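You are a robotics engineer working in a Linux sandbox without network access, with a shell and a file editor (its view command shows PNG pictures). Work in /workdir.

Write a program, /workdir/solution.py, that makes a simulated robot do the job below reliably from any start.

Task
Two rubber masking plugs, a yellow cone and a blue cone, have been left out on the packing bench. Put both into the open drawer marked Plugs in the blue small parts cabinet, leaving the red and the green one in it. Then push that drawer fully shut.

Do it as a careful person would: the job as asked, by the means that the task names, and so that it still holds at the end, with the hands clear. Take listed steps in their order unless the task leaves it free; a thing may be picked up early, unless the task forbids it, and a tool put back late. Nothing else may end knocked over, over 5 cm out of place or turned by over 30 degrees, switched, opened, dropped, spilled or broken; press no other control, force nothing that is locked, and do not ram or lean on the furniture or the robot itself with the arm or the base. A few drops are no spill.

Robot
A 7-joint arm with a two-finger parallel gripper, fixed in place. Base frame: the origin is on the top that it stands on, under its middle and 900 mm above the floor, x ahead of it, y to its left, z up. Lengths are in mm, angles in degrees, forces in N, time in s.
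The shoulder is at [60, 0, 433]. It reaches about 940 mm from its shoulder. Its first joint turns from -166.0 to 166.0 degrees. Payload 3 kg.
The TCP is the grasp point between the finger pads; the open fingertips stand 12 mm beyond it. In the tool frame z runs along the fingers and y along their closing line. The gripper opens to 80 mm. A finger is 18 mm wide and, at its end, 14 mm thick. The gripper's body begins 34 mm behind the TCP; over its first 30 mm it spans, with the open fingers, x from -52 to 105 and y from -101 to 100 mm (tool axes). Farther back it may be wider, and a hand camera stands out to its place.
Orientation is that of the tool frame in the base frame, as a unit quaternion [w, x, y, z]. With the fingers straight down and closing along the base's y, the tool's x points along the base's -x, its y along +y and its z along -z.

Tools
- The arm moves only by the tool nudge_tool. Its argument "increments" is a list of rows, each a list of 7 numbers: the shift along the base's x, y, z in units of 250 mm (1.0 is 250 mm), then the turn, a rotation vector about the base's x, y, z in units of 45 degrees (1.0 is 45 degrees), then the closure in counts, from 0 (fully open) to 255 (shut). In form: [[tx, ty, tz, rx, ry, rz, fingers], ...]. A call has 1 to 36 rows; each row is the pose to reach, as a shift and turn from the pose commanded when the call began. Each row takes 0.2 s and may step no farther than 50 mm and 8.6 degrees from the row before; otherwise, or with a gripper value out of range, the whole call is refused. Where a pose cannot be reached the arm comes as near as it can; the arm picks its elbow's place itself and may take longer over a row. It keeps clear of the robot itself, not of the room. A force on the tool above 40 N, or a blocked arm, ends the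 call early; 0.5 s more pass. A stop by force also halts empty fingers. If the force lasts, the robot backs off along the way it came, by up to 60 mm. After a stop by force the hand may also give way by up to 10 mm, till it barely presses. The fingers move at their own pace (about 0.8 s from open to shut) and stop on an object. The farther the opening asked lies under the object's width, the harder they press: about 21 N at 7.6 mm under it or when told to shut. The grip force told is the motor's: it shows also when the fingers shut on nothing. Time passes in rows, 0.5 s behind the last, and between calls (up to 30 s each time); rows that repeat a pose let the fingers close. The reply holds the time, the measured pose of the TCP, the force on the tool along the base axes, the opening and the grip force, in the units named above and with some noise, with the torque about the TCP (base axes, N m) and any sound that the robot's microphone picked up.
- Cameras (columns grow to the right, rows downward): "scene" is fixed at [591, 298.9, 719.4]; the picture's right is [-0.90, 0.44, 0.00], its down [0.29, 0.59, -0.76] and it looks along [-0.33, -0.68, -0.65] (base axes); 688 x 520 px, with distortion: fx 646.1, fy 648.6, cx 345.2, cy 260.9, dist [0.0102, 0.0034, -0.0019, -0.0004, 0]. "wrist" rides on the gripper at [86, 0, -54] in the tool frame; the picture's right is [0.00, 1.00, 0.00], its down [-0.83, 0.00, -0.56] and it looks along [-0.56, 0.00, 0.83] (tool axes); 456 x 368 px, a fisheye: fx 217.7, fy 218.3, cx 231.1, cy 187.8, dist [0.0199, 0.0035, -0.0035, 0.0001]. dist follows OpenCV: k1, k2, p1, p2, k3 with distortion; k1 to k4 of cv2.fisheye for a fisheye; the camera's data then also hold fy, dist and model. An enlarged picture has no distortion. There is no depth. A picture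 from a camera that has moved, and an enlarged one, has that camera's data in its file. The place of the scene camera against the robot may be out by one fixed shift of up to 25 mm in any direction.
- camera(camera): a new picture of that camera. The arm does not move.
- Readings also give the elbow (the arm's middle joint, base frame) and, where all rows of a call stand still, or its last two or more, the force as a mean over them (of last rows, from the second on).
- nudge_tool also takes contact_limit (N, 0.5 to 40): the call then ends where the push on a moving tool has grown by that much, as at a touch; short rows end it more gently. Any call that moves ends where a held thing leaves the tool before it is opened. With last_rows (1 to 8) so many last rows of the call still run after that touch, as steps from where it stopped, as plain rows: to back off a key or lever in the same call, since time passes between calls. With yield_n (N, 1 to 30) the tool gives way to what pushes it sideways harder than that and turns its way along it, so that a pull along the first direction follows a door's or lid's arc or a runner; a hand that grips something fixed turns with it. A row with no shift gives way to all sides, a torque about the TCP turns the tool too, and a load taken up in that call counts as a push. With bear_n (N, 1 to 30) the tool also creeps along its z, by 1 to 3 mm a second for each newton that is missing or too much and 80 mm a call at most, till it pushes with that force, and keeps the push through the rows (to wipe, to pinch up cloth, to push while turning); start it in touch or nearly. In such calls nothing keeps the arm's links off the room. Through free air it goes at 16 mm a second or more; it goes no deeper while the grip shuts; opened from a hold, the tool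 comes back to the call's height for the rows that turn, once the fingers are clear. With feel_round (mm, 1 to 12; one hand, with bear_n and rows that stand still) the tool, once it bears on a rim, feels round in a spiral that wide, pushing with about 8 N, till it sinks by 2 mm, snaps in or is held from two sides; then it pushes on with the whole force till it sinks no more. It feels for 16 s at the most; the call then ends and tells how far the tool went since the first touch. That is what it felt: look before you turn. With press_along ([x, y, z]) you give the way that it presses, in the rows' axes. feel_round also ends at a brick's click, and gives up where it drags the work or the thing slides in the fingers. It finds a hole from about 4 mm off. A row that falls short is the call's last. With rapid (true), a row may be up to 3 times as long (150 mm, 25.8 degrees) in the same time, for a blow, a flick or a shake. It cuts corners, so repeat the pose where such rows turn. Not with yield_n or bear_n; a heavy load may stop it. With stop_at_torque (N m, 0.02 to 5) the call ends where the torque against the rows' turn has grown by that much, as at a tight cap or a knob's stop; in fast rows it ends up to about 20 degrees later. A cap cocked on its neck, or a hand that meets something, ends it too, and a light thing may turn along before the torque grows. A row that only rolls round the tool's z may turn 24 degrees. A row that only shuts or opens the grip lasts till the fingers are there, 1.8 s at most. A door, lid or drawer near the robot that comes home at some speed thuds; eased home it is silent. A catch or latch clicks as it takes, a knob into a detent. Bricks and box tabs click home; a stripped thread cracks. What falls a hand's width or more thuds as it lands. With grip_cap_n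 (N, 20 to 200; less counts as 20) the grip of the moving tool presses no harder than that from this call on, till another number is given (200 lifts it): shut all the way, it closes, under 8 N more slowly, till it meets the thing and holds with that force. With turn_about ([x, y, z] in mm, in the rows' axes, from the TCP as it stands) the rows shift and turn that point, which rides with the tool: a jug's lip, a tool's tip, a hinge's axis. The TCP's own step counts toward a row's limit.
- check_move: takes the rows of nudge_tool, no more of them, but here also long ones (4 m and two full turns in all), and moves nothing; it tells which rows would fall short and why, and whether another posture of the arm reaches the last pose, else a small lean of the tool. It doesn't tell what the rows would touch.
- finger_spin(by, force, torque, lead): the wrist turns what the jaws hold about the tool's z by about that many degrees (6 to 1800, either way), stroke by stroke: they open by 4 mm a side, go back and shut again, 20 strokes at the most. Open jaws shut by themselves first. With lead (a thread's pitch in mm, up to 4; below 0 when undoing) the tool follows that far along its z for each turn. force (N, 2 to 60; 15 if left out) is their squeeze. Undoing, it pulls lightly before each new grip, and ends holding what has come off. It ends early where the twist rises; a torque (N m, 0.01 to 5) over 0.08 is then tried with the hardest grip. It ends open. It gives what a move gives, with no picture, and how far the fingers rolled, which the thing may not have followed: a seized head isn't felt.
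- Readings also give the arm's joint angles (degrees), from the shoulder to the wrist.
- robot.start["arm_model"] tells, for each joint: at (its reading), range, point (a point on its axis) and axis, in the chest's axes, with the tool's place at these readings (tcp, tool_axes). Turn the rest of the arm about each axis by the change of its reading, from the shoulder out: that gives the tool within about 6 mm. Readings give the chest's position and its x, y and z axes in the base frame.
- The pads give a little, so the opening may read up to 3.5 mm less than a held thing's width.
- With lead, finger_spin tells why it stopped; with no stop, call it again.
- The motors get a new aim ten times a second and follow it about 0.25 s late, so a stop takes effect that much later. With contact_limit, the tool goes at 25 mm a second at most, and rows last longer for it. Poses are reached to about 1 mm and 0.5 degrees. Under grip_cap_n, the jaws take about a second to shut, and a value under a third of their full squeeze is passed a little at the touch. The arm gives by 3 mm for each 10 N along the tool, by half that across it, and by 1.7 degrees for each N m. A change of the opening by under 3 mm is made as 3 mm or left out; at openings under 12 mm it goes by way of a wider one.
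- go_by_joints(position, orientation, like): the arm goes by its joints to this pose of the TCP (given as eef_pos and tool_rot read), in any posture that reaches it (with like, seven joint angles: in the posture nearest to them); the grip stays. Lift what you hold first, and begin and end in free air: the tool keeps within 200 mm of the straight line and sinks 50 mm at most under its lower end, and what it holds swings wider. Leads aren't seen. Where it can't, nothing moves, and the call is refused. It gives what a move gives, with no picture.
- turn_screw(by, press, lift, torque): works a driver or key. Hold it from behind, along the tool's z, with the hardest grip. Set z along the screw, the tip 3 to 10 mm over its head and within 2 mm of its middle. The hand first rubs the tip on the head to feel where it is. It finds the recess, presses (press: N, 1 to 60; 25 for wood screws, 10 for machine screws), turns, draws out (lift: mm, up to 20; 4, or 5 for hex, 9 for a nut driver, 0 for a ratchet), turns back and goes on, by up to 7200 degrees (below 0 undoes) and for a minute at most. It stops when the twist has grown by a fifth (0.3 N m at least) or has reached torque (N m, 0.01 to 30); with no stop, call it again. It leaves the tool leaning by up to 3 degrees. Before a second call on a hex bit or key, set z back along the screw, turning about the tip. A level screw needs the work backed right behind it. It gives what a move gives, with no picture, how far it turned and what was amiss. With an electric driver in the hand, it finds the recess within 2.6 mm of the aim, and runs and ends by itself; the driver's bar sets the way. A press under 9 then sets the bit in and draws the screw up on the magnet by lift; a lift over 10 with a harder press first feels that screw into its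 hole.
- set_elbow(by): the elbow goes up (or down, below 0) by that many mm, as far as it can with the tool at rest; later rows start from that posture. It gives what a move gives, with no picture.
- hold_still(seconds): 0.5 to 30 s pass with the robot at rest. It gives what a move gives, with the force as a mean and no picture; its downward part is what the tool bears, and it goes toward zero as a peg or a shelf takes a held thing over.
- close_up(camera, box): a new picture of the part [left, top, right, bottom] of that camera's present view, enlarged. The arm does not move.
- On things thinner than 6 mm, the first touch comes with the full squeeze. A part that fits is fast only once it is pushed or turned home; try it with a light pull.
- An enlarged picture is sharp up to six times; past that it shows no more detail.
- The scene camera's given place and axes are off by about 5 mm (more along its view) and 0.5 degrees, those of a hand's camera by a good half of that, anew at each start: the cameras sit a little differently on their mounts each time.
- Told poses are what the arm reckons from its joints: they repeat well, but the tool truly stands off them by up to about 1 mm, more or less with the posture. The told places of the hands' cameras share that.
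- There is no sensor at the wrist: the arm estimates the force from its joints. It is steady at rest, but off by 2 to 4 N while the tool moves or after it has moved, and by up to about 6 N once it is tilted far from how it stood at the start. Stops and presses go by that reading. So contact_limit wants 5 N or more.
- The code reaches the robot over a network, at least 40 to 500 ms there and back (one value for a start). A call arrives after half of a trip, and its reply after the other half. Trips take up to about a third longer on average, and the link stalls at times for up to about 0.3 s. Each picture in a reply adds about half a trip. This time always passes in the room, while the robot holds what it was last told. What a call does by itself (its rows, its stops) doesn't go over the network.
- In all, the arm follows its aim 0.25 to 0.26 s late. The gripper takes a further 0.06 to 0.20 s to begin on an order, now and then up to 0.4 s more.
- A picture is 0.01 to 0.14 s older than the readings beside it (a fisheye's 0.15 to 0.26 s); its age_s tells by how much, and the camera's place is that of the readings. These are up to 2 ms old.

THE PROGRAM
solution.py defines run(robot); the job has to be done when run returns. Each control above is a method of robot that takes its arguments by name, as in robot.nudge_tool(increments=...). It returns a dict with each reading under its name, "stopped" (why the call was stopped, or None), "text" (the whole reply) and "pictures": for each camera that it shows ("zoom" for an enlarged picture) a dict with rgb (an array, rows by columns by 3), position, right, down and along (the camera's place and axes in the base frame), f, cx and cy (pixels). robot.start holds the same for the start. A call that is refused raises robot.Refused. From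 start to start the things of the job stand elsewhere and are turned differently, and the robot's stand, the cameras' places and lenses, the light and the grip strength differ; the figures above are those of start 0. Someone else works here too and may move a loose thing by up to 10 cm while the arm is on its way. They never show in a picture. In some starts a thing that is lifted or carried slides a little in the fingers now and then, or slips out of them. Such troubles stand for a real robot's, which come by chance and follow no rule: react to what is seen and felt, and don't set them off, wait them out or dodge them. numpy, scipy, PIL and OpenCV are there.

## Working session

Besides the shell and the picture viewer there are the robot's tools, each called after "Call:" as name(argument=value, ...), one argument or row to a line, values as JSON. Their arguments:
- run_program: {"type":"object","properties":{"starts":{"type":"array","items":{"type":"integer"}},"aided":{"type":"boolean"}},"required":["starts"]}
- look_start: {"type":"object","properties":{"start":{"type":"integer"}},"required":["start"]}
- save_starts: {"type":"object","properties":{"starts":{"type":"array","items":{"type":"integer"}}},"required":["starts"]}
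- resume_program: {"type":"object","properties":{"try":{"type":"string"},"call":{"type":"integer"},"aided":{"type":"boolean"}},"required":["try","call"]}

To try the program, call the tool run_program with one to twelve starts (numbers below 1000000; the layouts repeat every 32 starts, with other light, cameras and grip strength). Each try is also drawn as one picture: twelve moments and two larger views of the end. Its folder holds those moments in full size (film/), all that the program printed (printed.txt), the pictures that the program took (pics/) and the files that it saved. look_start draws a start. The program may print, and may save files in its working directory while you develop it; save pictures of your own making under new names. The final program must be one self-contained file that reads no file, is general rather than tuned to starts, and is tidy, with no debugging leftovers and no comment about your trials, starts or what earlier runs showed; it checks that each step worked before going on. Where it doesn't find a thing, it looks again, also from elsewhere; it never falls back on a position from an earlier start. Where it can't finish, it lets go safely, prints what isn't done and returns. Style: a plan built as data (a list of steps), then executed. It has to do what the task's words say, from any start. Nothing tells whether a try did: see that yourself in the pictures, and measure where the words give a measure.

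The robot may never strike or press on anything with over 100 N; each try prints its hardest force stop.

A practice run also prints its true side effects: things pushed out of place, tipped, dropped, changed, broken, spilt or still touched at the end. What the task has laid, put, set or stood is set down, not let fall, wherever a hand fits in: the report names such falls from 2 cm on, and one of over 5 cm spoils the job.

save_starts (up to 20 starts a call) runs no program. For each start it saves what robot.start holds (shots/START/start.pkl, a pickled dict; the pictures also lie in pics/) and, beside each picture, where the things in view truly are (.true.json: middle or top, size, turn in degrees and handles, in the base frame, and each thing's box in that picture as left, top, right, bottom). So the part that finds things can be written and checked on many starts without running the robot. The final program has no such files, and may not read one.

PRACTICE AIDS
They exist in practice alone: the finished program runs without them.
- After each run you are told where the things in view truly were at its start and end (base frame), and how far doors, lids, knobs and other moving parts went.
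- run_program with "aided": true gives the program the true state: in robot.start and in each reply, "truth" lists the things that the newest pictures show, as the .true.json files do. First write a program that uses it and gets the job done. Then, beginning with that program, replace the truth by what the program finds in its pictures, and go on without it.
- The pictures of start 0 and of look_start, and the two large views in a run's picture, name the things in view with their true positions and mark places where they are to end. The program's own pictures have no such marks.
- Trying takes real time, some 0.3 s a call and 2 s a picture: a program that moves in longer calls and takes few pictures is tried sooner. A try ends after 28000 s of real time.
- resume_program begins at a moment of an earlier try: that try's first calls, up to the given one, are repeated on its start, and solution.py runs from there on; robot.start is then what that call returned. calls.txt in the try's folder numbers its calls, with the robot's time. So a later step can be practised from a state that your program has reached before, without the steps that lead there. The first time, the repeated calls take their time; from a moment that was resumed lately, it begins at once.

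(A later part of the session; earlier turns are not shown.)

```bash
cd /workdir && wc -l src/*.py && cat src/10_head.py src/20_arm.py src/30_plan.py
```

```text
  114 src/10_head.py
  204 src/20_arm.py
  126 src/30_plan.py
  147 src/40_robot.py
   98 src/50_view.py
  143 src/60_cabinet.py
  127 src/70_things.py
  152 src/80_moves.py
  335 src/90_job.py
 1446 total
"""Put the yellow and the blue masking plug into the open Plugs drawer and shut it.

Lengths are in mm, angles in degrees. The cabinet frame has its origin on the bench under the middle of the
Plugs drawer, in the plane of the shut fronts: u runs along the fronts, v out of them, z up.
"""
from contextlib import suppress
from dataclasses import dataclass, replace
from functools import cached_property

import cv2
import numpy as np
from scipy.ndimage import map_coordinates
from scipy.optimize import least_squares
from scipy.sparse.csgraph import dijkstra
from scipy.spatial.transform import Rotation

# Shapes of the cabinet and of the plugs.
COLUMN, ROW, CABINET_TOP, CABINET_DEPTH = 163.0, 86.0, 362.0, 200.0
PANEL_HALF, PANEL_FOOT, PANEL_TOP, PANEL_THICK = 80.0, 14.0, 92.0, 4.0
WALL_IN, WALL_OUT, WALL_TOP = 54.5, 58.5, 72.0
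DRAWER_FLOOR, DRAWER_LENGTH, DRAWER_TRAVEL = 21.0, 185.0, 152.0
BAR_OUT, BAR_Z, BAR_HALF, BAR_RADIUS = 32.0, 39.0, 35.0, 5.0
PLUG_HEIGHT, PLUG_FOOT, PLUG_TIP = 26.0, 11.0, 8.0
UP = np.array([0.0, 0.0, 1.0])
RANDOM = np.random.default_rng(0)


class Unfinished(Exception):
    """A part of the job cannot be done."""


class Setback(Exception):
    """An attempt went wrong; the step can be tried again."""


def unit(v):
    v = np.asarray(v, float)
    return v / np.maximum(np.linalg.norm(v, axis=-1, keepdims=True), 1e-9)


def heading(degrees):
    a = np.radians(degrees)
    return np.stack([np.cos(a), np.sin(a), np.zeros_like(a)], -1)


def tool_axes(yaw, pitch=0.0, roll=0.0):
    """Fingers down with the camera toward yaw; pitch leans the hand to the camera's side, roll across it."""
    yaw, pitch, roll = np.broadcast_arrays(yaw, pitch, roll)
    angles = np.stack([yaw, pitch, roll + 180.0], -1)
    return Rotation.from_euler('ZYX', angles.reshape(-1, 3), degrees=True).as_matrix().reshape(yaw.shape + (3, 3))


def grid(*axes):
    return np.stack(np.meshgrid(*axes, indexing='ij'), -1).reshape(-1, len(axes)).astype(float)


@dataclass(frozen=True)
class Frame:
    """A place on the bench and a turn about the vertical."""
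    x: float
    y: float
    yaw: float

    @cached_property
    def axes(self):
        return np.array([heading(self.yaw), heading(self.yaw + 90), UP]).T

    def to_base(self, p):
        return np.asarray(p, float) @ self.axes.T + [self.x, self.y, 0]

    def local(self, p):
        return (np.asarray(p, float) - [self.x, self.y, 0]) @ self.axes


@dataclass(frozen=True)
class Cabinet(Frame):
    slide: float

    def holds(self, p):
        u, v, _ = self.local(p)
        return abs(u) < WALL_IN and self.slide - DRAWER_LENGTH < v < self.slide - PANEL_THICK


@dataclass(frozen=True)
class Block(Frame):
    """The box round a thing that is not part of the job."""
    length: float
    width: float
    top: float

    @property
    def box(self):
        return (-self.length / 2, -self.width / 2, -50), (self.length / 2, self.width / 2, self.top)


@dataclass(frozen=True)
class Plug:
    """The middle of a plug and the direction from its foot to its tip."""
    centre: np.ndarray
    axis: np.ndarray

    @property
    def lying(self):
        return abs(self.axis[2]) < 0.7

    def rims(self):
        a = unit(np.cross(self.axis, [0.6, 0.64, 0.48]))
        ring = heading(np.arange(0, 360, 15))[:, :2] @ np.array([a, np.cross(self.axis, a)])
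        half = self.axis * PLUG_HEIGHT / 2
        return self.centre + np.vstack([ring * PLUG_FOOT - half, ring * PLUG_TIP + half])

    def balls(self):
        return np.array([[*(self.centre + self.axis * t), r] for t, r in ((-5, 11.0), (0, 10.0), (6, 9.5))])


# ---------------------------------------------------------------- the arm and what it can run into

LINKS = [(0, 333, 0), (0, 0, -90), (0, 316, 90), (82.5, 0, 90), (-82.5, 384, -90), (0, 0, 90), (88, 0, 90)]
JOINT_SIGN = np.array([1, 1, 1, -1, 1, -1, 1.0])
JOINT_ZERO = np.array([0, 0, 0, 0, 0, 180, 45.0])
JOINT_LOW = np.array([-157, -92, -140, 30, -152, -26, -197.0])
JOINT_HIGH = np.array([157, 92, 140, 170, 152, 130, 108.0])
MOUNT = np.array([60.0, 0.0, 100.0])
PLATE = ((-206, -136, 69), (146, 216, 101))
COLUMN_AXIS = np.float32([(60, 0, 170), (60, 0, 350)])
TOOL = np.array([[-.70711, -.70711, 0, 0], [.70711, -.70711, 0, 0], [0, 0, 1, 207], [0, 0, 0, 1]])
LINK_BALLS = {
    2: [(0, 0, 30, 58), (0, 0, 75, 55), (0, -120, 0, 58), (0, -170, 0, 58)],
    3: [(0, 0, -60, 55), (0, 0, -100, 60), (82, 58, 0, 54), (82, 20, 0, 55)],
    4: [(0, 0, 20, 55), (0, 0, 58, 54), (-82, 95, 0, 58), (-82, 60, 0, 55)],
    5: [(0, 0, -220, 58), (0, 45, -180, 45), (0, 75, -140, 32), (0, 85, -100, 30), (0, 92, -60, 32),
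        (0, 50, 0, 52), (0, 82, 0, 48)],
    6: [(0, 0, 9, 50), (45, 0, 0, 47), (88, 35, 0, 45), (88, 0, 0, 45), (88, -25, 0, 45), (88, 50, 0, 38)],
}
UPPER_ARM, FOREARM = slice(0, 4), slice(12, None)


def hand_balls():
    """Balls (x, y, z, radius) that fill the hand, its camera and the last link, in the tool frame."""
    lens = grid([-11, 11], [-11, 11], [-11, 11]) @ Rotation.from_euler('y', -34, degrees=True).as_matrix().T
    return np.vstack([
        grid([0], np.linspace(-81, 81, 13), [-54, -74, -93], [19]),
        grid([-12.7, 12.7], np.linspace(-96, 96, 19), [-39], [5]),
        grid([-12.7, 12.7], [-96, 96], [-51, -63, -75, -87], [5]),
        grid([0], [55, 72, 88], [-112], [14]),
        grid([-49], [-12, 0, 12], [-51, -65, -80], [4]),
        grid([-39], [0], [-58, -73], [13]),
        np.c_[lens + [93, 0, -69], np.full(8, 3.0)],
        [(93, 0, -69, 15), (70, 0, -79, 8), (55, 0, -85, 8), (40, 0, -90, 8), (0, 0, -105, 33), (0, 0, -140, 46)],
        grid([-12, 12], [-55, -76], [-130], [20]),
        np.c_[heading(np.arange(0, 360, 30))[:, :2] * 35, np.full(12, -117.0), np.full(12, 10.0)],
    ])


HAND_BALLS = hand_balls()
FINGER_BALLS = np.vstack([grid([-6.5, 6.5], [2.5, 11.5], [9.5, 3, -3], [2.5]), grid([0], [7], [5], [7]),
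                          grid([-5, 5], [14], [-10], [5]), grid([-5, 5], [17.5], [-17], [5]),
                          grid([-5, 5], [19.5], [-24, -30], [5.5])])


def finger_balls(*openings):
    one = np.vstack([FINGER_BALLS + [0, opening / 2, 0, 0] for opening in openings])
    return np.vstack([one, one * [1, -1, 1, 1]])


def link_frames(q):
    """Frames of the seven links and of the tool, for joint readings of shape (n, 7)."""
    t = np.radians(np.atleast_2d(q) * JOINT_SIGN + JOINT_ZERO)
    frame = np.eye(4)
    frame[:3, 3] = MOUNT
    frames = []
    for (a, d, twist), c, s in zip(LINKS, np.cos(t).T, np.sin(t).T):
        ca, sa = np.cos(np.radians(twist)), np.sin(np.radians(twist))
        step = np.zeros((len(t), 4, 4))
        step[:, 0, 0], step[:, 0, 1], step[:, 0, 3], step[:, 3, 3] = c, -s, a, 1
        step[:, 1, 0], step[:, 1, 1], step[:, 1, 2], step[:, 1, 3] = s * ca, c * ca, -sa, -d * sa
        step[:, 2, 0], step[:, 2, 1], step[:, 2, 2], step[:, 2, 3] = s * sa, c * sa, ca, d * ca
        frame = frame @ step
        frames.append(frame)
    return np.stack(frames + [frame @ TOOL], 1)


def tool_pose(q):
    tool = link_frames(q)[:, 7]
    return tool[:, :3, 3], tool[:, :3, :3]


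def solve_joints(q, p, R, rounds, keep_third=False):
    """Least joint motion from q to the poses p, R. Returns the joints and whether they reach in range."""
    q = np.array(q, float)
    for left in range(rounds, -1, -1):
        frames = link_frames(q)
        tool = frames[:, 7]
        turn = Rotation.from_matrix(R @ tool[:, :3, :3].transpose(0, 2, 1)).as_rotvec()
        error = np.c_[(p - tool[:, :3, 3]) / 400, turn]
        if not left:
            break
        axis = frames[:, :7, :3, 2] * JOINT_SIGN[:, None]
        jacobian = np.concatenate([np.cross(axis, tool[:, None, :3, 3] - frames[:, :7, :3, 3]) / 400, axis], 2)
        if keep_third:
            jacobian[:, 2] = 0
        gram = jacobian.transpose(0, 2, 1) @ jacobian + 1e-4 * np.eye(6)
        step = np.degrees(jacobian @ np.linalg.solve(gram, error[..., None]))[..., 0]
        q += step / np.maximum(1, np.abs(step).max(1, keepdims=True) / 25)
    if keep_third:
        q[:, 6] = (q[:, 6] + 225) % 360 - 225
    return q, (np.abs(error).max(1) < 2e-3) & (joint_room(q) > 0)


def joint_room(q):
    return np.minimum(q - JOINT_LOW, JOINT_HIGH - q).min(-1)


def postures(p, R, elbows=(-65, -45, -25, -10, 0, 10, 25, 45, 65)):
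    """Joint angles that reach each pose, for several places of the elbow, and the pose that each belongs to."""
    pose, third = grid(np.arange(len(p)), elbows).T
    pose = pose.astype(int)
    wrist = p[pose] - 207 * R[pose, :, 2] - MOUNT
    bearing = np.degrees(np.arctan2(wrist[:, 1], wrist[:, 0]))
    q = np.tile([0, 20, 0, 140, 0, 35, 0.0], (len(pose), 1))
    q[:, 0], q[:, 2] = bearing - third, third
    q[:, 6] = (bearing - np.degrees(np.arctan2(-R[pose, 0, 1], R[pose, 1, 1])) + 225) % 360 - 225
    q, ok = solve_joints(q, p[pose], R[pose], 22, keep_third=True)
    return q[ok], pose[ok]


def box_distance(points, low, high):
    low, high = np.asarray(low, np.float32), np.asarray(high, np.float32)
    x, y, z = (np.abs(points[..., k] - (low[k] + high[k]) / 2) - (high[k] - low[k]) / 2 for k in range(3))
    inside = np.minimum(np.maximum(np.maximum(x, y), z), 0)
    return np.sqrt(np.maximum(x, 0) ** 2 + np.maximum(y, 0) ** 2 + np.maximum(z, 0) ** 2) + inside


def post_distance(points, x, y, radius, top):
    side = np.hypot(points[..., 0] - x, points[..., 1] - y) - radius
    above = points[..., 2] - top
    return np.hypot(np.maximum(side, 0), np.maximum(above, 0)) + np.minimum(np.maximum(side, above), 0)


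def stand_distance(points):
    """Distance to the robot's own plate, pedestal and mast, and to the space that it keeps free round its column."""
    column = np.linalg.norm(points - np.clip(points, *COLUMN_AXIS), axis=-1) - 100
    return np.minimum.reduce([box_distance(points, *PLATE), box_distance(points, (-95, -95, 100), (80, 95, 190)),
                              post_distance(points, 0, 0, 105, 70), post_distance(points, -165, 175, 30, 1500),
                              post_distance(points, 60, 0, 72, 240), column]) - 4


def drawer_boxes(slide):
    """Panel, walls and floor of the open drawer."""
    back, inner = slide - DRAWER_LENGTH, slide - PANEL_THICK
    return [((-PANEL_HALF, inner, PANEL_FOOT), (PANEL_HALF, slide, PANEL_TOP)),
            ((-WALL_OUT, inner - 4, 16), (WALL_OUT, inner, WALL_TOP)),
            ((-WALL_OUT, back, 16), (-WALL_IN, inner, WALL_TOP)), ((WALL_IN, back, 16), (WALL_OUT, inner, WALL_TOP))]


def handle_boxes(slide):
    low, high, end = BAR_Z - BAR_RADIUS, BAR_Z + BAR_RADIUS, BAR_HALF + BAR_RADIUS
    bar = slide + BAR_OUT
    return [((-end + 4, bar - BAR_RADIUS, low), (end - 4, bar + BAR_RADIUS, high)),
            ((-end, slide, low), (BAR_RADIUS - BAR_HALF, bar, high)),
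            ((BAR_HALF - BAR_RADIUS, slide, low), (end, bar, high))]


@dataclass(frozen=True)
class Room:
    """What the arm has to stay clear of, with the openings that its fingers take and the plug that they hold."""
    cabinet: Cabinet
    clutter: tuple = ()
    plugs: tuple = ()
    openings: tuple = (80.0,)
    load: Plug = None
    handle: bool = True

    def distance(self, points):
        points = np.asarray(points, np.float32)
        slide = self.cabinet.slide
        local = self.cabinet.local(points).astype(np.float32)
        boxes = [((-900, -CABINET_DEPTH, 0), (900, 0, CABINET_TOP)), ((-900, -900, 0), (900, -CABINET_DEPTH, 2000))]
        boxes += drawer_boxes(slide) + (handle_boxes(slide) if self.handle else [])
        parts = [box_distance(local, *box) for box in boxes]
        column = np.round(local[..., 0] / COLUMN)
        row = np.clip(np.round((local[..., 2] - BAR_Z) / ROW), column == 0, 3)
        nearest = local - np.stack([column * COLUMN, 0 * row, row * ROW + BAR_Z], -1)
        parts.append(box_distance(nearest, (-BAR_HALF, 0, 0), (BAR_HALF, BAR_OUT, 0)) - BAR_RADIUS)
        parts += [box_distance(np.float32(block.local(points)), *block.box) for block in self.clutter]
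        for plug in self.plugs:
            parts += [np.linalg.norm(points - np.float32(b[:3]), axis=-1) - b[3] for b in plug.balls()]
        return np.minimum.reduce(parts)

    def hand_clearance(self, p, R):
        """Gap round the hand at each pose. It counts for more at the fingers and at the stand, which is well known."""
        groups = [HAND_BALLS, finger_balls(*self.openings)] + ([self.load.balls()] if self.load else [])
        balls = np.vstack(groups)
        part = np.repeat(np.arange(len(groups)), [len(group) for group in groups])
        gaps = [np.zeros(0)]
        for k in range(0, len(p), 400):
            points = np.float32(p[k:k + 400, None] + balls[:, :3] @ R[k:k + 400].transpose(0, 2, 1))
            stand = stand_distance(points) - balls[:, 3]
            gap = np.minimum(self.distance(points) - balls[:, 3] + 3 * (part > 0), np.minimum(5 * stand, stand + 5))
            bench = (points[..., 2] - balls[:, 3]) * np.where(part == 1, 8, 1) + 99 * (part == 2)
            gaps.append(np.minimum(gap, bench).min(1))
        return np.concatenate(gaps)

    def arm_clearance(self, q):
        """Gap round the links for each posture, less a reserve for the elbow's drift."""
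        frames = link_frames(q)
        radii = np.concatenate([np.array(b)[:, 3] for b in LINK_BALLS.values()])
        points = np.concatenate([frames[:, k - 1, None, :3, 3] + np.array(b)[:, :3] @ frames[:, k - 1, :3, :3].mT
                                 for k, b in LINK_BALLS.items()], 1)
        outer = (np.minimum(self.distance(points), points[..., 2]) - radii).min(1)
        wrist, wrist_radii = points[:, FOREARM], radii[FOREARM]
        stand = (stand_distance(wrist) - wrist_radii).min(1)
        apart = np.linalg.norm(wrist[:, 3:, None] - points[:, None, UPPER_ARM], axis=-1)
        own = (apart - wrist_radii[3:, None] - radii[UPPER_ARM]).min((1, 2))
        return 0.85 * np.minimum.reduce([outer, stand, own]) - 2.5

    def clearance(self, q):
        return np.minimum(self.arm_clearance(q), self.hand_clearance(*tool_pose(q)))


# ---------------------------------------------------------------- finding ways for the arm

ROOMY, TRAVEL_GAP, TRAVEL_HEIGHT = 25.0, 18.0, 100.0


@dataclass(frozen=True)
class Way:
    """Postures to go through by the joints, then tool poses that lead on into a tight place."""
    room: Room
    route: np.ndarray
    p: np.ndarray
    R: np.ndarray
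    gap: float
    merit: float
    choice: int


def way_out(room, q, straight=0.0):
    """Small steps from a tight posture to a roomy one, the first mm straight up. Gives postures and their gaps."""
    shifts = unit(np.vstack([UP, *(UP + lean * heading(room.cabinet.yaw + np.arange(0, 360, 45))
                                   for lean in (0.4, 1.2, 5))]))
    paths, cost, gaps = q[None, None], np.zeros(1), room.clearance(q[None])[:, None]
    for _ in range(90):
        p, R = tool_pose(paths[:, -1])
        if gaps[0, -1] >= ROOMY and p[0, 2] >= TRAVEL_HEIGHT:
            return paths[0], gaps[0]
        step = np.clip(gaps[0, -1] + 3, 1.5, 14)
        shift = np.vstack([shifts, shifts[RANDOM.integers(len(shifts), size=45)]])
        turn = np.vstack([0 * shifts, unit(RANDOM.normal(size=(45, 3))) * step * 0.3])
        beam, move = grid(np.arange(len(p)), np.arange(1 if straight > 0 else len(shift))).astype(int).T
        straight -= step
        target = p[beam] + step * shift[move]
        q, ok = solve_joints(paths[beam, -1], target,
                             Rotation.from_rotvec(turn[move], degrees=True).as_matrix() @ R[beam], 3)
        gap = room.clearance(q)
        total = (cost[beam] + step * (3 * np.exp(-gap / 4) + 0.1 * (1 - shift[move, 2]))
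                 + 0.4 * np.linalg.norm(turn[move], axis=1) + 2 * np.exp(-joint_room(q) / 3))
        keep = np.argsort(total - np.minimum(gap, ROOMY + 3) - 0.2 * target[:, 2])
        keep = keep[(ok & (gap > min(gaps[0, 0], 0) - 3))[keep]][:5]
        if not len(keep):
            break
        paths = np.concatenate([paths[beam[keep]], q[keep, None]], 1)
        cost, gaps = total[keep], np.c_[gaps[beam[keep]], gap[keep]]
    return paths[0], np.r_[gaps[0], -np.inf]


def waypoints(room):
    """Roomy postures over the bench."""
    u, v, z, yaw, pitch = RANDOM.uniform([-300, 150, 120, 0, -35], [100, 320, 460, 360, 35], (260, 5)).T
    q, _ = postures(room.cabinet.to_base(np.c_[u, v, z]), tool_axes(yaw, pitch), (-30, 0, 30))
    return RANDOM.permutation(q[room.clearance(q) > ROOMY])[:300]


def joint_line_free(room, a, b):
    """Whether a move by the joints keeps its distance, its height and, with a load, stays over the bench."""
    q = np.linspace(a, b, 2 + int(np.abs(b - a).max() / 3))
    _, v, z = room.cabinet.local(tool_pose(q)[0]).T
    if z.min() < min(TRAVEL_HEIGHT, z[0], z[-1]) - 10 or (room.load and v.max() > max(330, v[0], v[-1])):
        return False
    gap = room.clearance(q)
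    return gap.min() >= min(TRAVEL_GAP, gap[0] - 1, gap[-1] - 1)


def find_route(room, start, goal):
    """Postures that lead from start to goal by free joint moves, or None."""
    if joint_line_free(room, start, goal):
        return goal[None]
    nodes = np.vstack([start, goal, waypoints(room)])
    p = tool_pose(nodes)[0]
    length = (np.abs(nodes[:, None] - nodes).max(2) + 0.25 * np.linalg.norm(p[:, None] - p, axis=2) + 20)
    free = set()
    for _ in range(400):
        before = dijkstra(length, indices=1, return_predecessors=True)[1]
        if before[0] < 0:
            break
        chain = [0]
        while chain[-1] != 1:
            chain.append(before[chain[-1]])
        for a, b in zip(chain, chain[1:]):
            if (a, b) not in free and not joint_line_free(room, nodes[a], nodes[b]):
                length[a, b] = length[b, a] = 0
                break
            free.add((a, b))
        else:
            return nodes[chain[1:]]
    return None


def gap_worth(gap, enough):
    """What a gap is worth: much while it is tight, little once it is enough."""
    return np.minimum(gap, enough) + 1.5 * np.minimum(gap - 6, 0) + 0.02 * np.minimum(gap, 40)


def posture_cost(q, near):
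    return 0.02 * np.abs(q - near).max(1) + 4 * np.exp(-joint_room(q) / 6) + 0.02 * np.abs(q[:, 2])


def rank_poses(room, p, R, cost, enough, near, hand=True, most=350):
    """Postures for the most promising poses, best first. Also gives the pose, gap and merit of each."""
    hand = room.hand_clearance(p, R) if hand else np.full(len(p), enough)
    short = np.argsort(cost - gap_worth(hand, enough))[:most]
    q, pose = postures(p[short], R[short])
    pose = short[pose]
    gap = np.minimum(hand[pose], room.arm_clearance(q))
    merit = gap_worth(gap, enough) - cost[pose] - posture_cost(q, near)
    order = np.argsort(-merit)
    return q[order], pose[order], gap[order], merit[order]


def find_way(room, start, ranked, least, straight=0.0):
    """The way to the best of the ranked postures that can be reached with a gap of least all along, or None."""
    tried, best = [], None
    for q, pose, gap, merit in zip(*ranked):
        if len(tried) >= 10 or (best and merit < best.merit + 1):
            break
        if gap < least or any(np.abs(q - other).max() < 12 for other in tried):
            continue
        tried.append(q)
        path, gaps = way_out(room, q, straight)
        merit -= max(0, gap_worth(min(gap, gaps[0]), 8) - gap_worth(gaps.min(), 99))
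        route = find_route(room, start, path[-1]) if gaps.min() >= least else None
        if route is not None and not (best and best.merit > merit):
            best = Way(room, route, *tool_pose(path[::-1]), min(gap, gaps.min()), merit, pose)
    return best
```

```bash
cd /workdir && cat src/40_robot.py src/80_moves.py
```

```text
# ---------------------------------------------------------------- driving the robot

TOUCH = 8.0
SIDESTEPS = [size * way for size in (1.5, 3, 5) for way in (*heading(np.arange(0, 360, 90)), UP)]


def counts(opening):
    return int(round(255 * (1 - opening / 80)))


class Arm:
    """The robot's controls in terms of poses. It keeps the trail by which it entered a tight place."""

    def __init__(self, robot):
        self.robot, self.reading, self.opening, self.trail = robot, robot.start, 80.0, []

    @property
    def p(self):
        return np.array(self.reading['eef_pos'], float)

    @property
    def R(self):
        return Rotation.from_quat(self.reading['tool_rot'], scalar_first=True).as_matrix()

    @property
    def q(self):
        return np.array(self.reading['joint angles'], float)

    @property
    def force(self):
        return np.array(self.reading['force'], float)

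    @property
    def width(self):
        return self.reading['grip_width']

    @property
    def holding(self):
        return self.opening == 0 and 9 < self.width < 32

    def rows(self, p, R):
        shift = (np.asarray(p) - self.p) / 250
        turn = Rotation.from_matrix(np.asarray(R) @ self.R.T).as_rotvec(degrees=True) / 45
        return np.c_[shift, turn, np.full(len(shift), counts(self.opening))].tolist()

    def follow(self, p, R, **limits):
        """Move the tool through poses that lie close together. Tells whether nothing stopped it."""
        for k in range(0, len(p), 30):
            self.reading = self.robot.nudge_tool(increments=self.rows(p[k:k + 30], R[k:k + 30]), **limits)
            if self.reading['stopped'] or 'out of reach' in self.reading['text']:
                return False
        return True

    def nearest(self, p):
        return int(np.argmin(np.linalg.norm(np.asarray(p) - self.p, axis=1)))

    def sidestep(self, p, R, steps):
        """The first of the steps that brings the poses clear of the robot's own body, or None."""
        for step in steps:
            if 'short' not in self.robot.check_move(increments=self.rows(p + step, R))['text']:
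                return step
        return None

    def move(self, p, step=20.0, **limits):
        line = np.linspace(self.p, p, 2 + int(np.linalg.norm(p - self.p) / step))[1:]
        return self.follow(line, [self.R] * len(line), **limits)

    def grip(self, *openings):
        """Take the jaws through these openings, with the arm at rest."""
        if openings != (self.opening,):
            self.opening = openings[-1]
            rows = [[0, 0, 0, 0, 0, 0, counts(opening)] for opening in openings + openings[-1:] * 2]
            self.reading = self.robot.nudge_tool(increments=rows)

    def close(self):
        """Shut the jaws gently, so that a finger slides the plug to the middle rather than tipping it."""
        self.grip(*np.arange(self.opening - 4, 18, -4), 0.0)

    def swing(self, q, tries=4):
        """One move by the joints. Where the robot finds no way, a third of it is first made row by row."""
        p, R = tool_pose(q)
        orientation = Rotation.from_matrix(R[0]).as_quat(scalar_first=True)
        try:
            self.reading = self.robot.go_by_joints(position=p[0].tolist(), orientation=orientation.tolist(),
                                                   like=q.tolist())
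        except self.robot.Refused:
            rows = 1 + int(np.abs(q - self.q).sum() / 12)
            if not tries or not self.follow(*tool_pose(np.linspace(self.q, q, 3 * rows + 1)[1:rows + 1])):
                raise
            self.swing(q, tries - 1)

    def travel(self, route):
        """Go through postures by the joints, in parts so short that the tool keeps to the planned line."""
        for goal in route:
            for q in np.linspace(self.q, goal, 2 + int(np.abs(goal - self.q)[:6].max() / 50))[1:]:
                self.swing(q)
                if self.reading['stopped']:
                    raise Setback(f"a move was stopped ({self.reading['stopped']})")

    def feel(self, room, p, R):
        """Feel along a few poses, if the links stay clear. Tells how many of them the tool has passed."""
        q = self.q[None]
        for pose in zip(p, R):
            q, _ = solve_joints(q, *pose, 3)
            if room.arm_clearance(q)[0] < -5.5:
                raise Setback('the arm has drifted into a posture that leaves no room')
        poses = [(self.p, self.R), *zip(p, R)]
        free = self.follow(p, R, contact_limit=TOUCH)
        passed = len(p) if free else min(self.nearest([pose[0] for pose in poses]), len(p) - 1)
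        self.trail += poses[:passed]
        return passed

    def enter(self, room, p, R):
        """Feel along poses into a tight place, stepping aside where the robot's body is in the way."""
        done = 0
        while done < len(p):
            end = min(done + 8, len(p))
            done += self.feel(room, p[done:end], R[done:end])
            if done < end:
                part = slice(done, done + 3)
                aside = None if self.reading['stopped'] else self.sidestep(p[part], R[part], SIDESTEPS[:9])
                if aside is None or not self.move(self.p + aside, contact_limit=TOUCH):
                    return False
                if self.feel(room, p[part] + aside, R[part]) < len(p[part]):
                    return False
                done += 3
        return True

    def leave(self):
        """Go back along the trail."""
        for _ in range(8):
            if not self.trail:
                return
            p, R = map(np.array, zip(*self.trail[::-1]))
            if self.follow(p, R):
                self.trail = []
                continue
            p, R = p[self.nearest(p):], R[self.nearest(p):]
            aside = self.sidestep(p[:6], R[:6], SIDESTEPS)
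            if aside is None:
                self.trail = list(zip(p[:0:-1], R[:0:-1]))
            else:
                self.trail = list(zip((p + aside)[::-1], R[::-1]))
                self.move(self.p + aside)
        raise Unfinished('the hand cannot get back out')


# ---------------------------------------------------------------- choosing grasps, places and pushes

SQUARE = 18.0       # A plug taken with no more pitch than this can go straight into the drawer.
NARROW, WIDE, HELD = 36.0, 80.0, 19.0
FINGERTIP, DEEP, SHALLOW = 12.0, 17.0, 3.5
STRIP_BACK, STRIP_HALF, STRIP_LOW = 92.0, 28.0, 40.5
TIGHTEST = -3.5


def grasp_poses(plug, x):
    """Poses and costs for rows of yaw, pitch, roll, the depth of the grip and a shift along the pads."""
    yaw, pitch, roll, depth, along = x.T
    R = tool_axes(yaw, pitch, roll)
    middle = plug.centre + np.outer(PLUG_HEIGHT / 2 - depth / 2, UP)
    back = FINGERTIP - depth / 2 - PLUG_TIP * np.abs(R[:, 2, 1])
    p = middle - R[..., 2] * back[:, None] + R[..., 0] * along[:, None]
    cost = (0.05 * np.abs(pitch) + 3 * (np.abs(pitch) > SQUARE) + 0.13 * np.abs(roll) + 0.6 * np.abs(along)
            + 0.2 * (DEEP - depth) + 0.03 * (DEEP - depth) ** 2)
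    if plug.lying:
        turn = np.degrees(np.arcsin(np.abs(R[..., 1] @ plug.axis)))
        skew = np.minimum(turn, 90 - turn)
        cost += 0.015 * skew ** 2 + 3 * (turn > 45) + 4 * np.maximum(DEEP - 3 - depth, 0)
    return p, R, cost


def unlike(q):
    """The first postures of a list, leaving out those that have three close ones before them."""
    keep = []
    for k in range(len(q)):
        if len(keep) < 30 and (np.abs(q[keep] - q[k]).max(1) < 25).sum() < 3:
            keep.append(k)
    return keep


def rank_grasps(room, plug, near):
    """Rank the plain grasps of a plug. Where those are tight, search all that can hold it and refine the best."""
    room = replace(room, openings=(NARROW, HELD))
    x = grid(np.arange(0, 360, 7.5) + room.cabinet.yaw % 7.5, np.arange(-60, 46, 15), [0], [DEEP], [0])
    q, pose, gap, merit = ranked = rank_poses(room, *grasp_poses(plug, x), 13, near)
    if len(gap) and gap[0] >= 11:
        return ranked
    low, high = [-360, -70, -30, SHALLOW, -5], [360, 70, 30, DEEP, 5]
    x = np.vstack([x, RANDOM.uniform(low, high, (12000, 5))])
    q, pose, gap, merit = rank_poses(room, *grasp_poses(plug, x), 13, near, most=1500)
    x = x[pose]
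    for spread in 0.8 ** np.arange(14):
        x, q, gap, merit = (a[unlike(q)] for a in (x, q, gap, merit))
        noise = RANDOM.normal(size=(30 * len(x), 6)) * spread * [6, 5, 5, 2, 1.5, 10]
        varied = np.clip(x.repeat(30, 0) + noise[:, :5], low, high)
        p, R, cost = grasp_poses(plug, varied)
        joints, ok = solve_joints(q.repeat(30, 0) + np.outer(noise[:, 5], np.eye(7)[2]), p, R, 8, keep_third=True)
        gaps = room.clearance(joints[ok])
        merits = gap_worth(gaps, 13) - cost[ok] - posture_cost(joints[ok], near)
        order = np.argsort(-np.r_[merit, merits])
        x, q, gap, merit = (np.concatenate(pair)[order]
                            for pair in ((x, varied[ok]), (q, joints[ok]), (gap, gaps), (merit, merits)))
    return q, np.arange(len(q)), gap, merit


def plan_grasp(room, plug, start):
    """The best way to a grasp, or None."""
    with_plug = replace(room, plugs=room.plugs + (plug,), openings=(NARROW,))
    return find_way(with_plug, start, rank_grasps(room, plug, start), TIGHTEST)


def held_plug(plug, p, R):
    """The plug in the tool frame, once the jaws have centred it."""
    axis = plug.axis @ R
    return Plug((plug.centre - p) @ R * [1, 0, 1], unit(axis * [1, abs(axis[1]) > 0.8, 1]))


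def resting_height(load, R):
    """How far the TCP is over the floor when the load rests on it."""
    return -(load.rims() @ R[..., 2, :].T).min(0)


def way_into_drawer(room, start, p):
    """The way straight down to p. Only the strip behind the panel leaves room for the hand, and only crosswise."""
    bare, R = replace(room, plugs=()), tool_axes([room.cabinet.yaw + 90])
    return find_way(bare, start, rank_poses(bare, p[None], R, np.zeros(1), 15, start, hand=False), TIGHTEST, 80)


def plan_stowing(room, start, avoid):
    """The way to a place in the drawer where load and fingers are clear of the walls and of the other plugs."""
    cabinet, R = room.cabinet, tool_axes(room.cabinet.yaw + 90)
    reach = STRIP_HALF - room.openings[0] / 2
    spots = grid(np.linspace(-reach, reach, 13), np.arange(STRIP_BACK, cabinet.slide - 26),
                 [max(DRAWER_FLOOR + resting_height(room.load, R), STRIP_LOW)])
    p = cabinet.to_base(spots)
    own = np.vstack([finger_balls(*room.openings), room.load.balls()])
    other = np.vstack([plug.balls() for plug in room.plugs] + [(0, 0, 1e4, 0)])
    apart = np.linalg.norm((p[:, None] + own[:, :3] @ R.T)[:, :, None] - other[:, :3], axis=-1)
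    apart = (apart - own[:, 3:] - other[:, 3]).min((1, 2))
    cost = -np.minimum(apart, 7) + 0.15 * np.abs(np.abs(spots[:, 0]) - 11) + 0.15 * np.abs(spots[:, 1] - 98)
    for place in avoid:
        cost += 4 * (np.linalg.norm((p - place)[:, :2], axis=1) < 5)
    return way_into_drawer(room, start, p[cost.argmin()])


def plan_sweep(room, start, plug):
    """The way for shut fingers to come down beside a plug in the drawer, and where they end to push it aside."""
    cabinet = room.cabinet
    u, v, _ = cabinet.local(plug.centre)
    side, v = np.copysign(1, u), np.clip(v, STRIP_BACK + 3, cabinet.slide - 29)
    first, last = cabinet.to_base([[side * max(abs(u) - 33, 2 - STRIP_HALF), v, STRIP_LOW + 1],
                                   [side * 11, v, STRIP_LOW + 1]])
    return way_into_drawer(room, start, first), last


def plan_relay(room, open_slide, start, pitch):
    """The way to set the load down where it can be taken again with the fingers straight down."""
    cabinet = replace(room.cabinet, slide=open_slide)
    u, v, yaw = grid(np.arange(-280, 60, 20), np.arange(150, 310, 20), np.arange(0, 360, 45)).T
    places = cabinet.to_base(np.c_[u, v, 0 * u + 21])
    far = 0.02 * np.linalg.norm(places - tool_pose(start)[0], axis=1) + 0.02 * np.abs(v - 200)
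    pose = rank_poses(replace(room, cabinet=cabinet, load=None, openings=(NARROW,)), places,
                      tool_axes(cabinet.yaw + yaw), far, 18, start)[1]
    spots = pose // 8
    spots = spots[np.sort(np.unique(spots, return_index=True)[1])[:14]] * 8
    rank, yaw, tilt = grid(np.arange(len(spots)), np.arange(0, 360, 15), [0, 10, 20]).T
    R = tool_axes(cabinet.yaw + yaw, pitch - np.sign(pitch) * tilt)
    p = places[spots[rank.astype(int)]] * [1, 1, 0] - R @ room.load.centre * [1, 1, 0]
    p[:, 2] = resting_height(room.load, R)
    return find_way(room, start, rank_poses(room, p, R, 0.2 * (rank + tilt), 13, start), TIGHTEST, straight=15)


def plan_slide(room, start, target):
    """The way to the handle's bar, to push or draw it with shut fingers; and the TCP's v at the end of that."""
    cabinet = room.cabinet
    way = np.sign(target - cabinet.slide)
    steep = grid([-12, 0, 12], [90, 270], [-25, -15, 0, 15, 25])
    flat = grid([-12, 0, 12], np.arange(225, 316, 15), [-52, -57, -62, -68])
    u, yaw, pitch = (steep if way > 0 else np.vstack([steep, flat])).T
    R = tool_axes(cabinet.yaw + yaw, pitch)
    z = BAR_Z + np.where(pitch < -40, 17 * np.cos(np.radians(pitch)), 3)
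    balls = finger_balls(0)
    tips = balls[:, :3] @ R.transpose(0, 2, 1) @ cabinet.axes
    chord = (balls[:, 3] + BAR_RADIUS) ** 2 - (tips[..., 2] + z[:, None] - BAR_Z) ** 2
    v = BAR_OUT - way * np.where(chord > 0, way * tips[..., 1] + np.sqrt(np.abs(chord)), 0).max(1)
    q, pose = postures(cabinet.to_base(np.c_[u, v + target, z]), R)
    gap = np.full(len(q), np.inf)
    for slide in np.linspace(target, cabinet.slide - way * (3 if way > 0 else 8), 10):
        q, ok = solve_joints(q, cabinet.to_base(np.c_[u, v + slide, z])[pose], R[pose], 4)
        moved = replace(room, cabinet=replace(cabinet, slide=np.clip(slide, *sorted([target, cabinet.slide]))),
                        handle=False)
        gap = np.minimum(gap, np.where(ok, np.minimum(moved.clearance(q), 2 * joint_room(q)), -99))
    merit = gap_worth(gap, 13) - 0.05 * np.abs(yaw[pose] % 180 - 90) - 0.1 * np.abs(u[pose]) - posture_cost(q, start)
    order = np.argsort(-merit)
    found = find_way(room, start, (q[order], pose[order], gap[order], merit[order]), 0)
    return found, (v[found.choice] + target if found else None)
```

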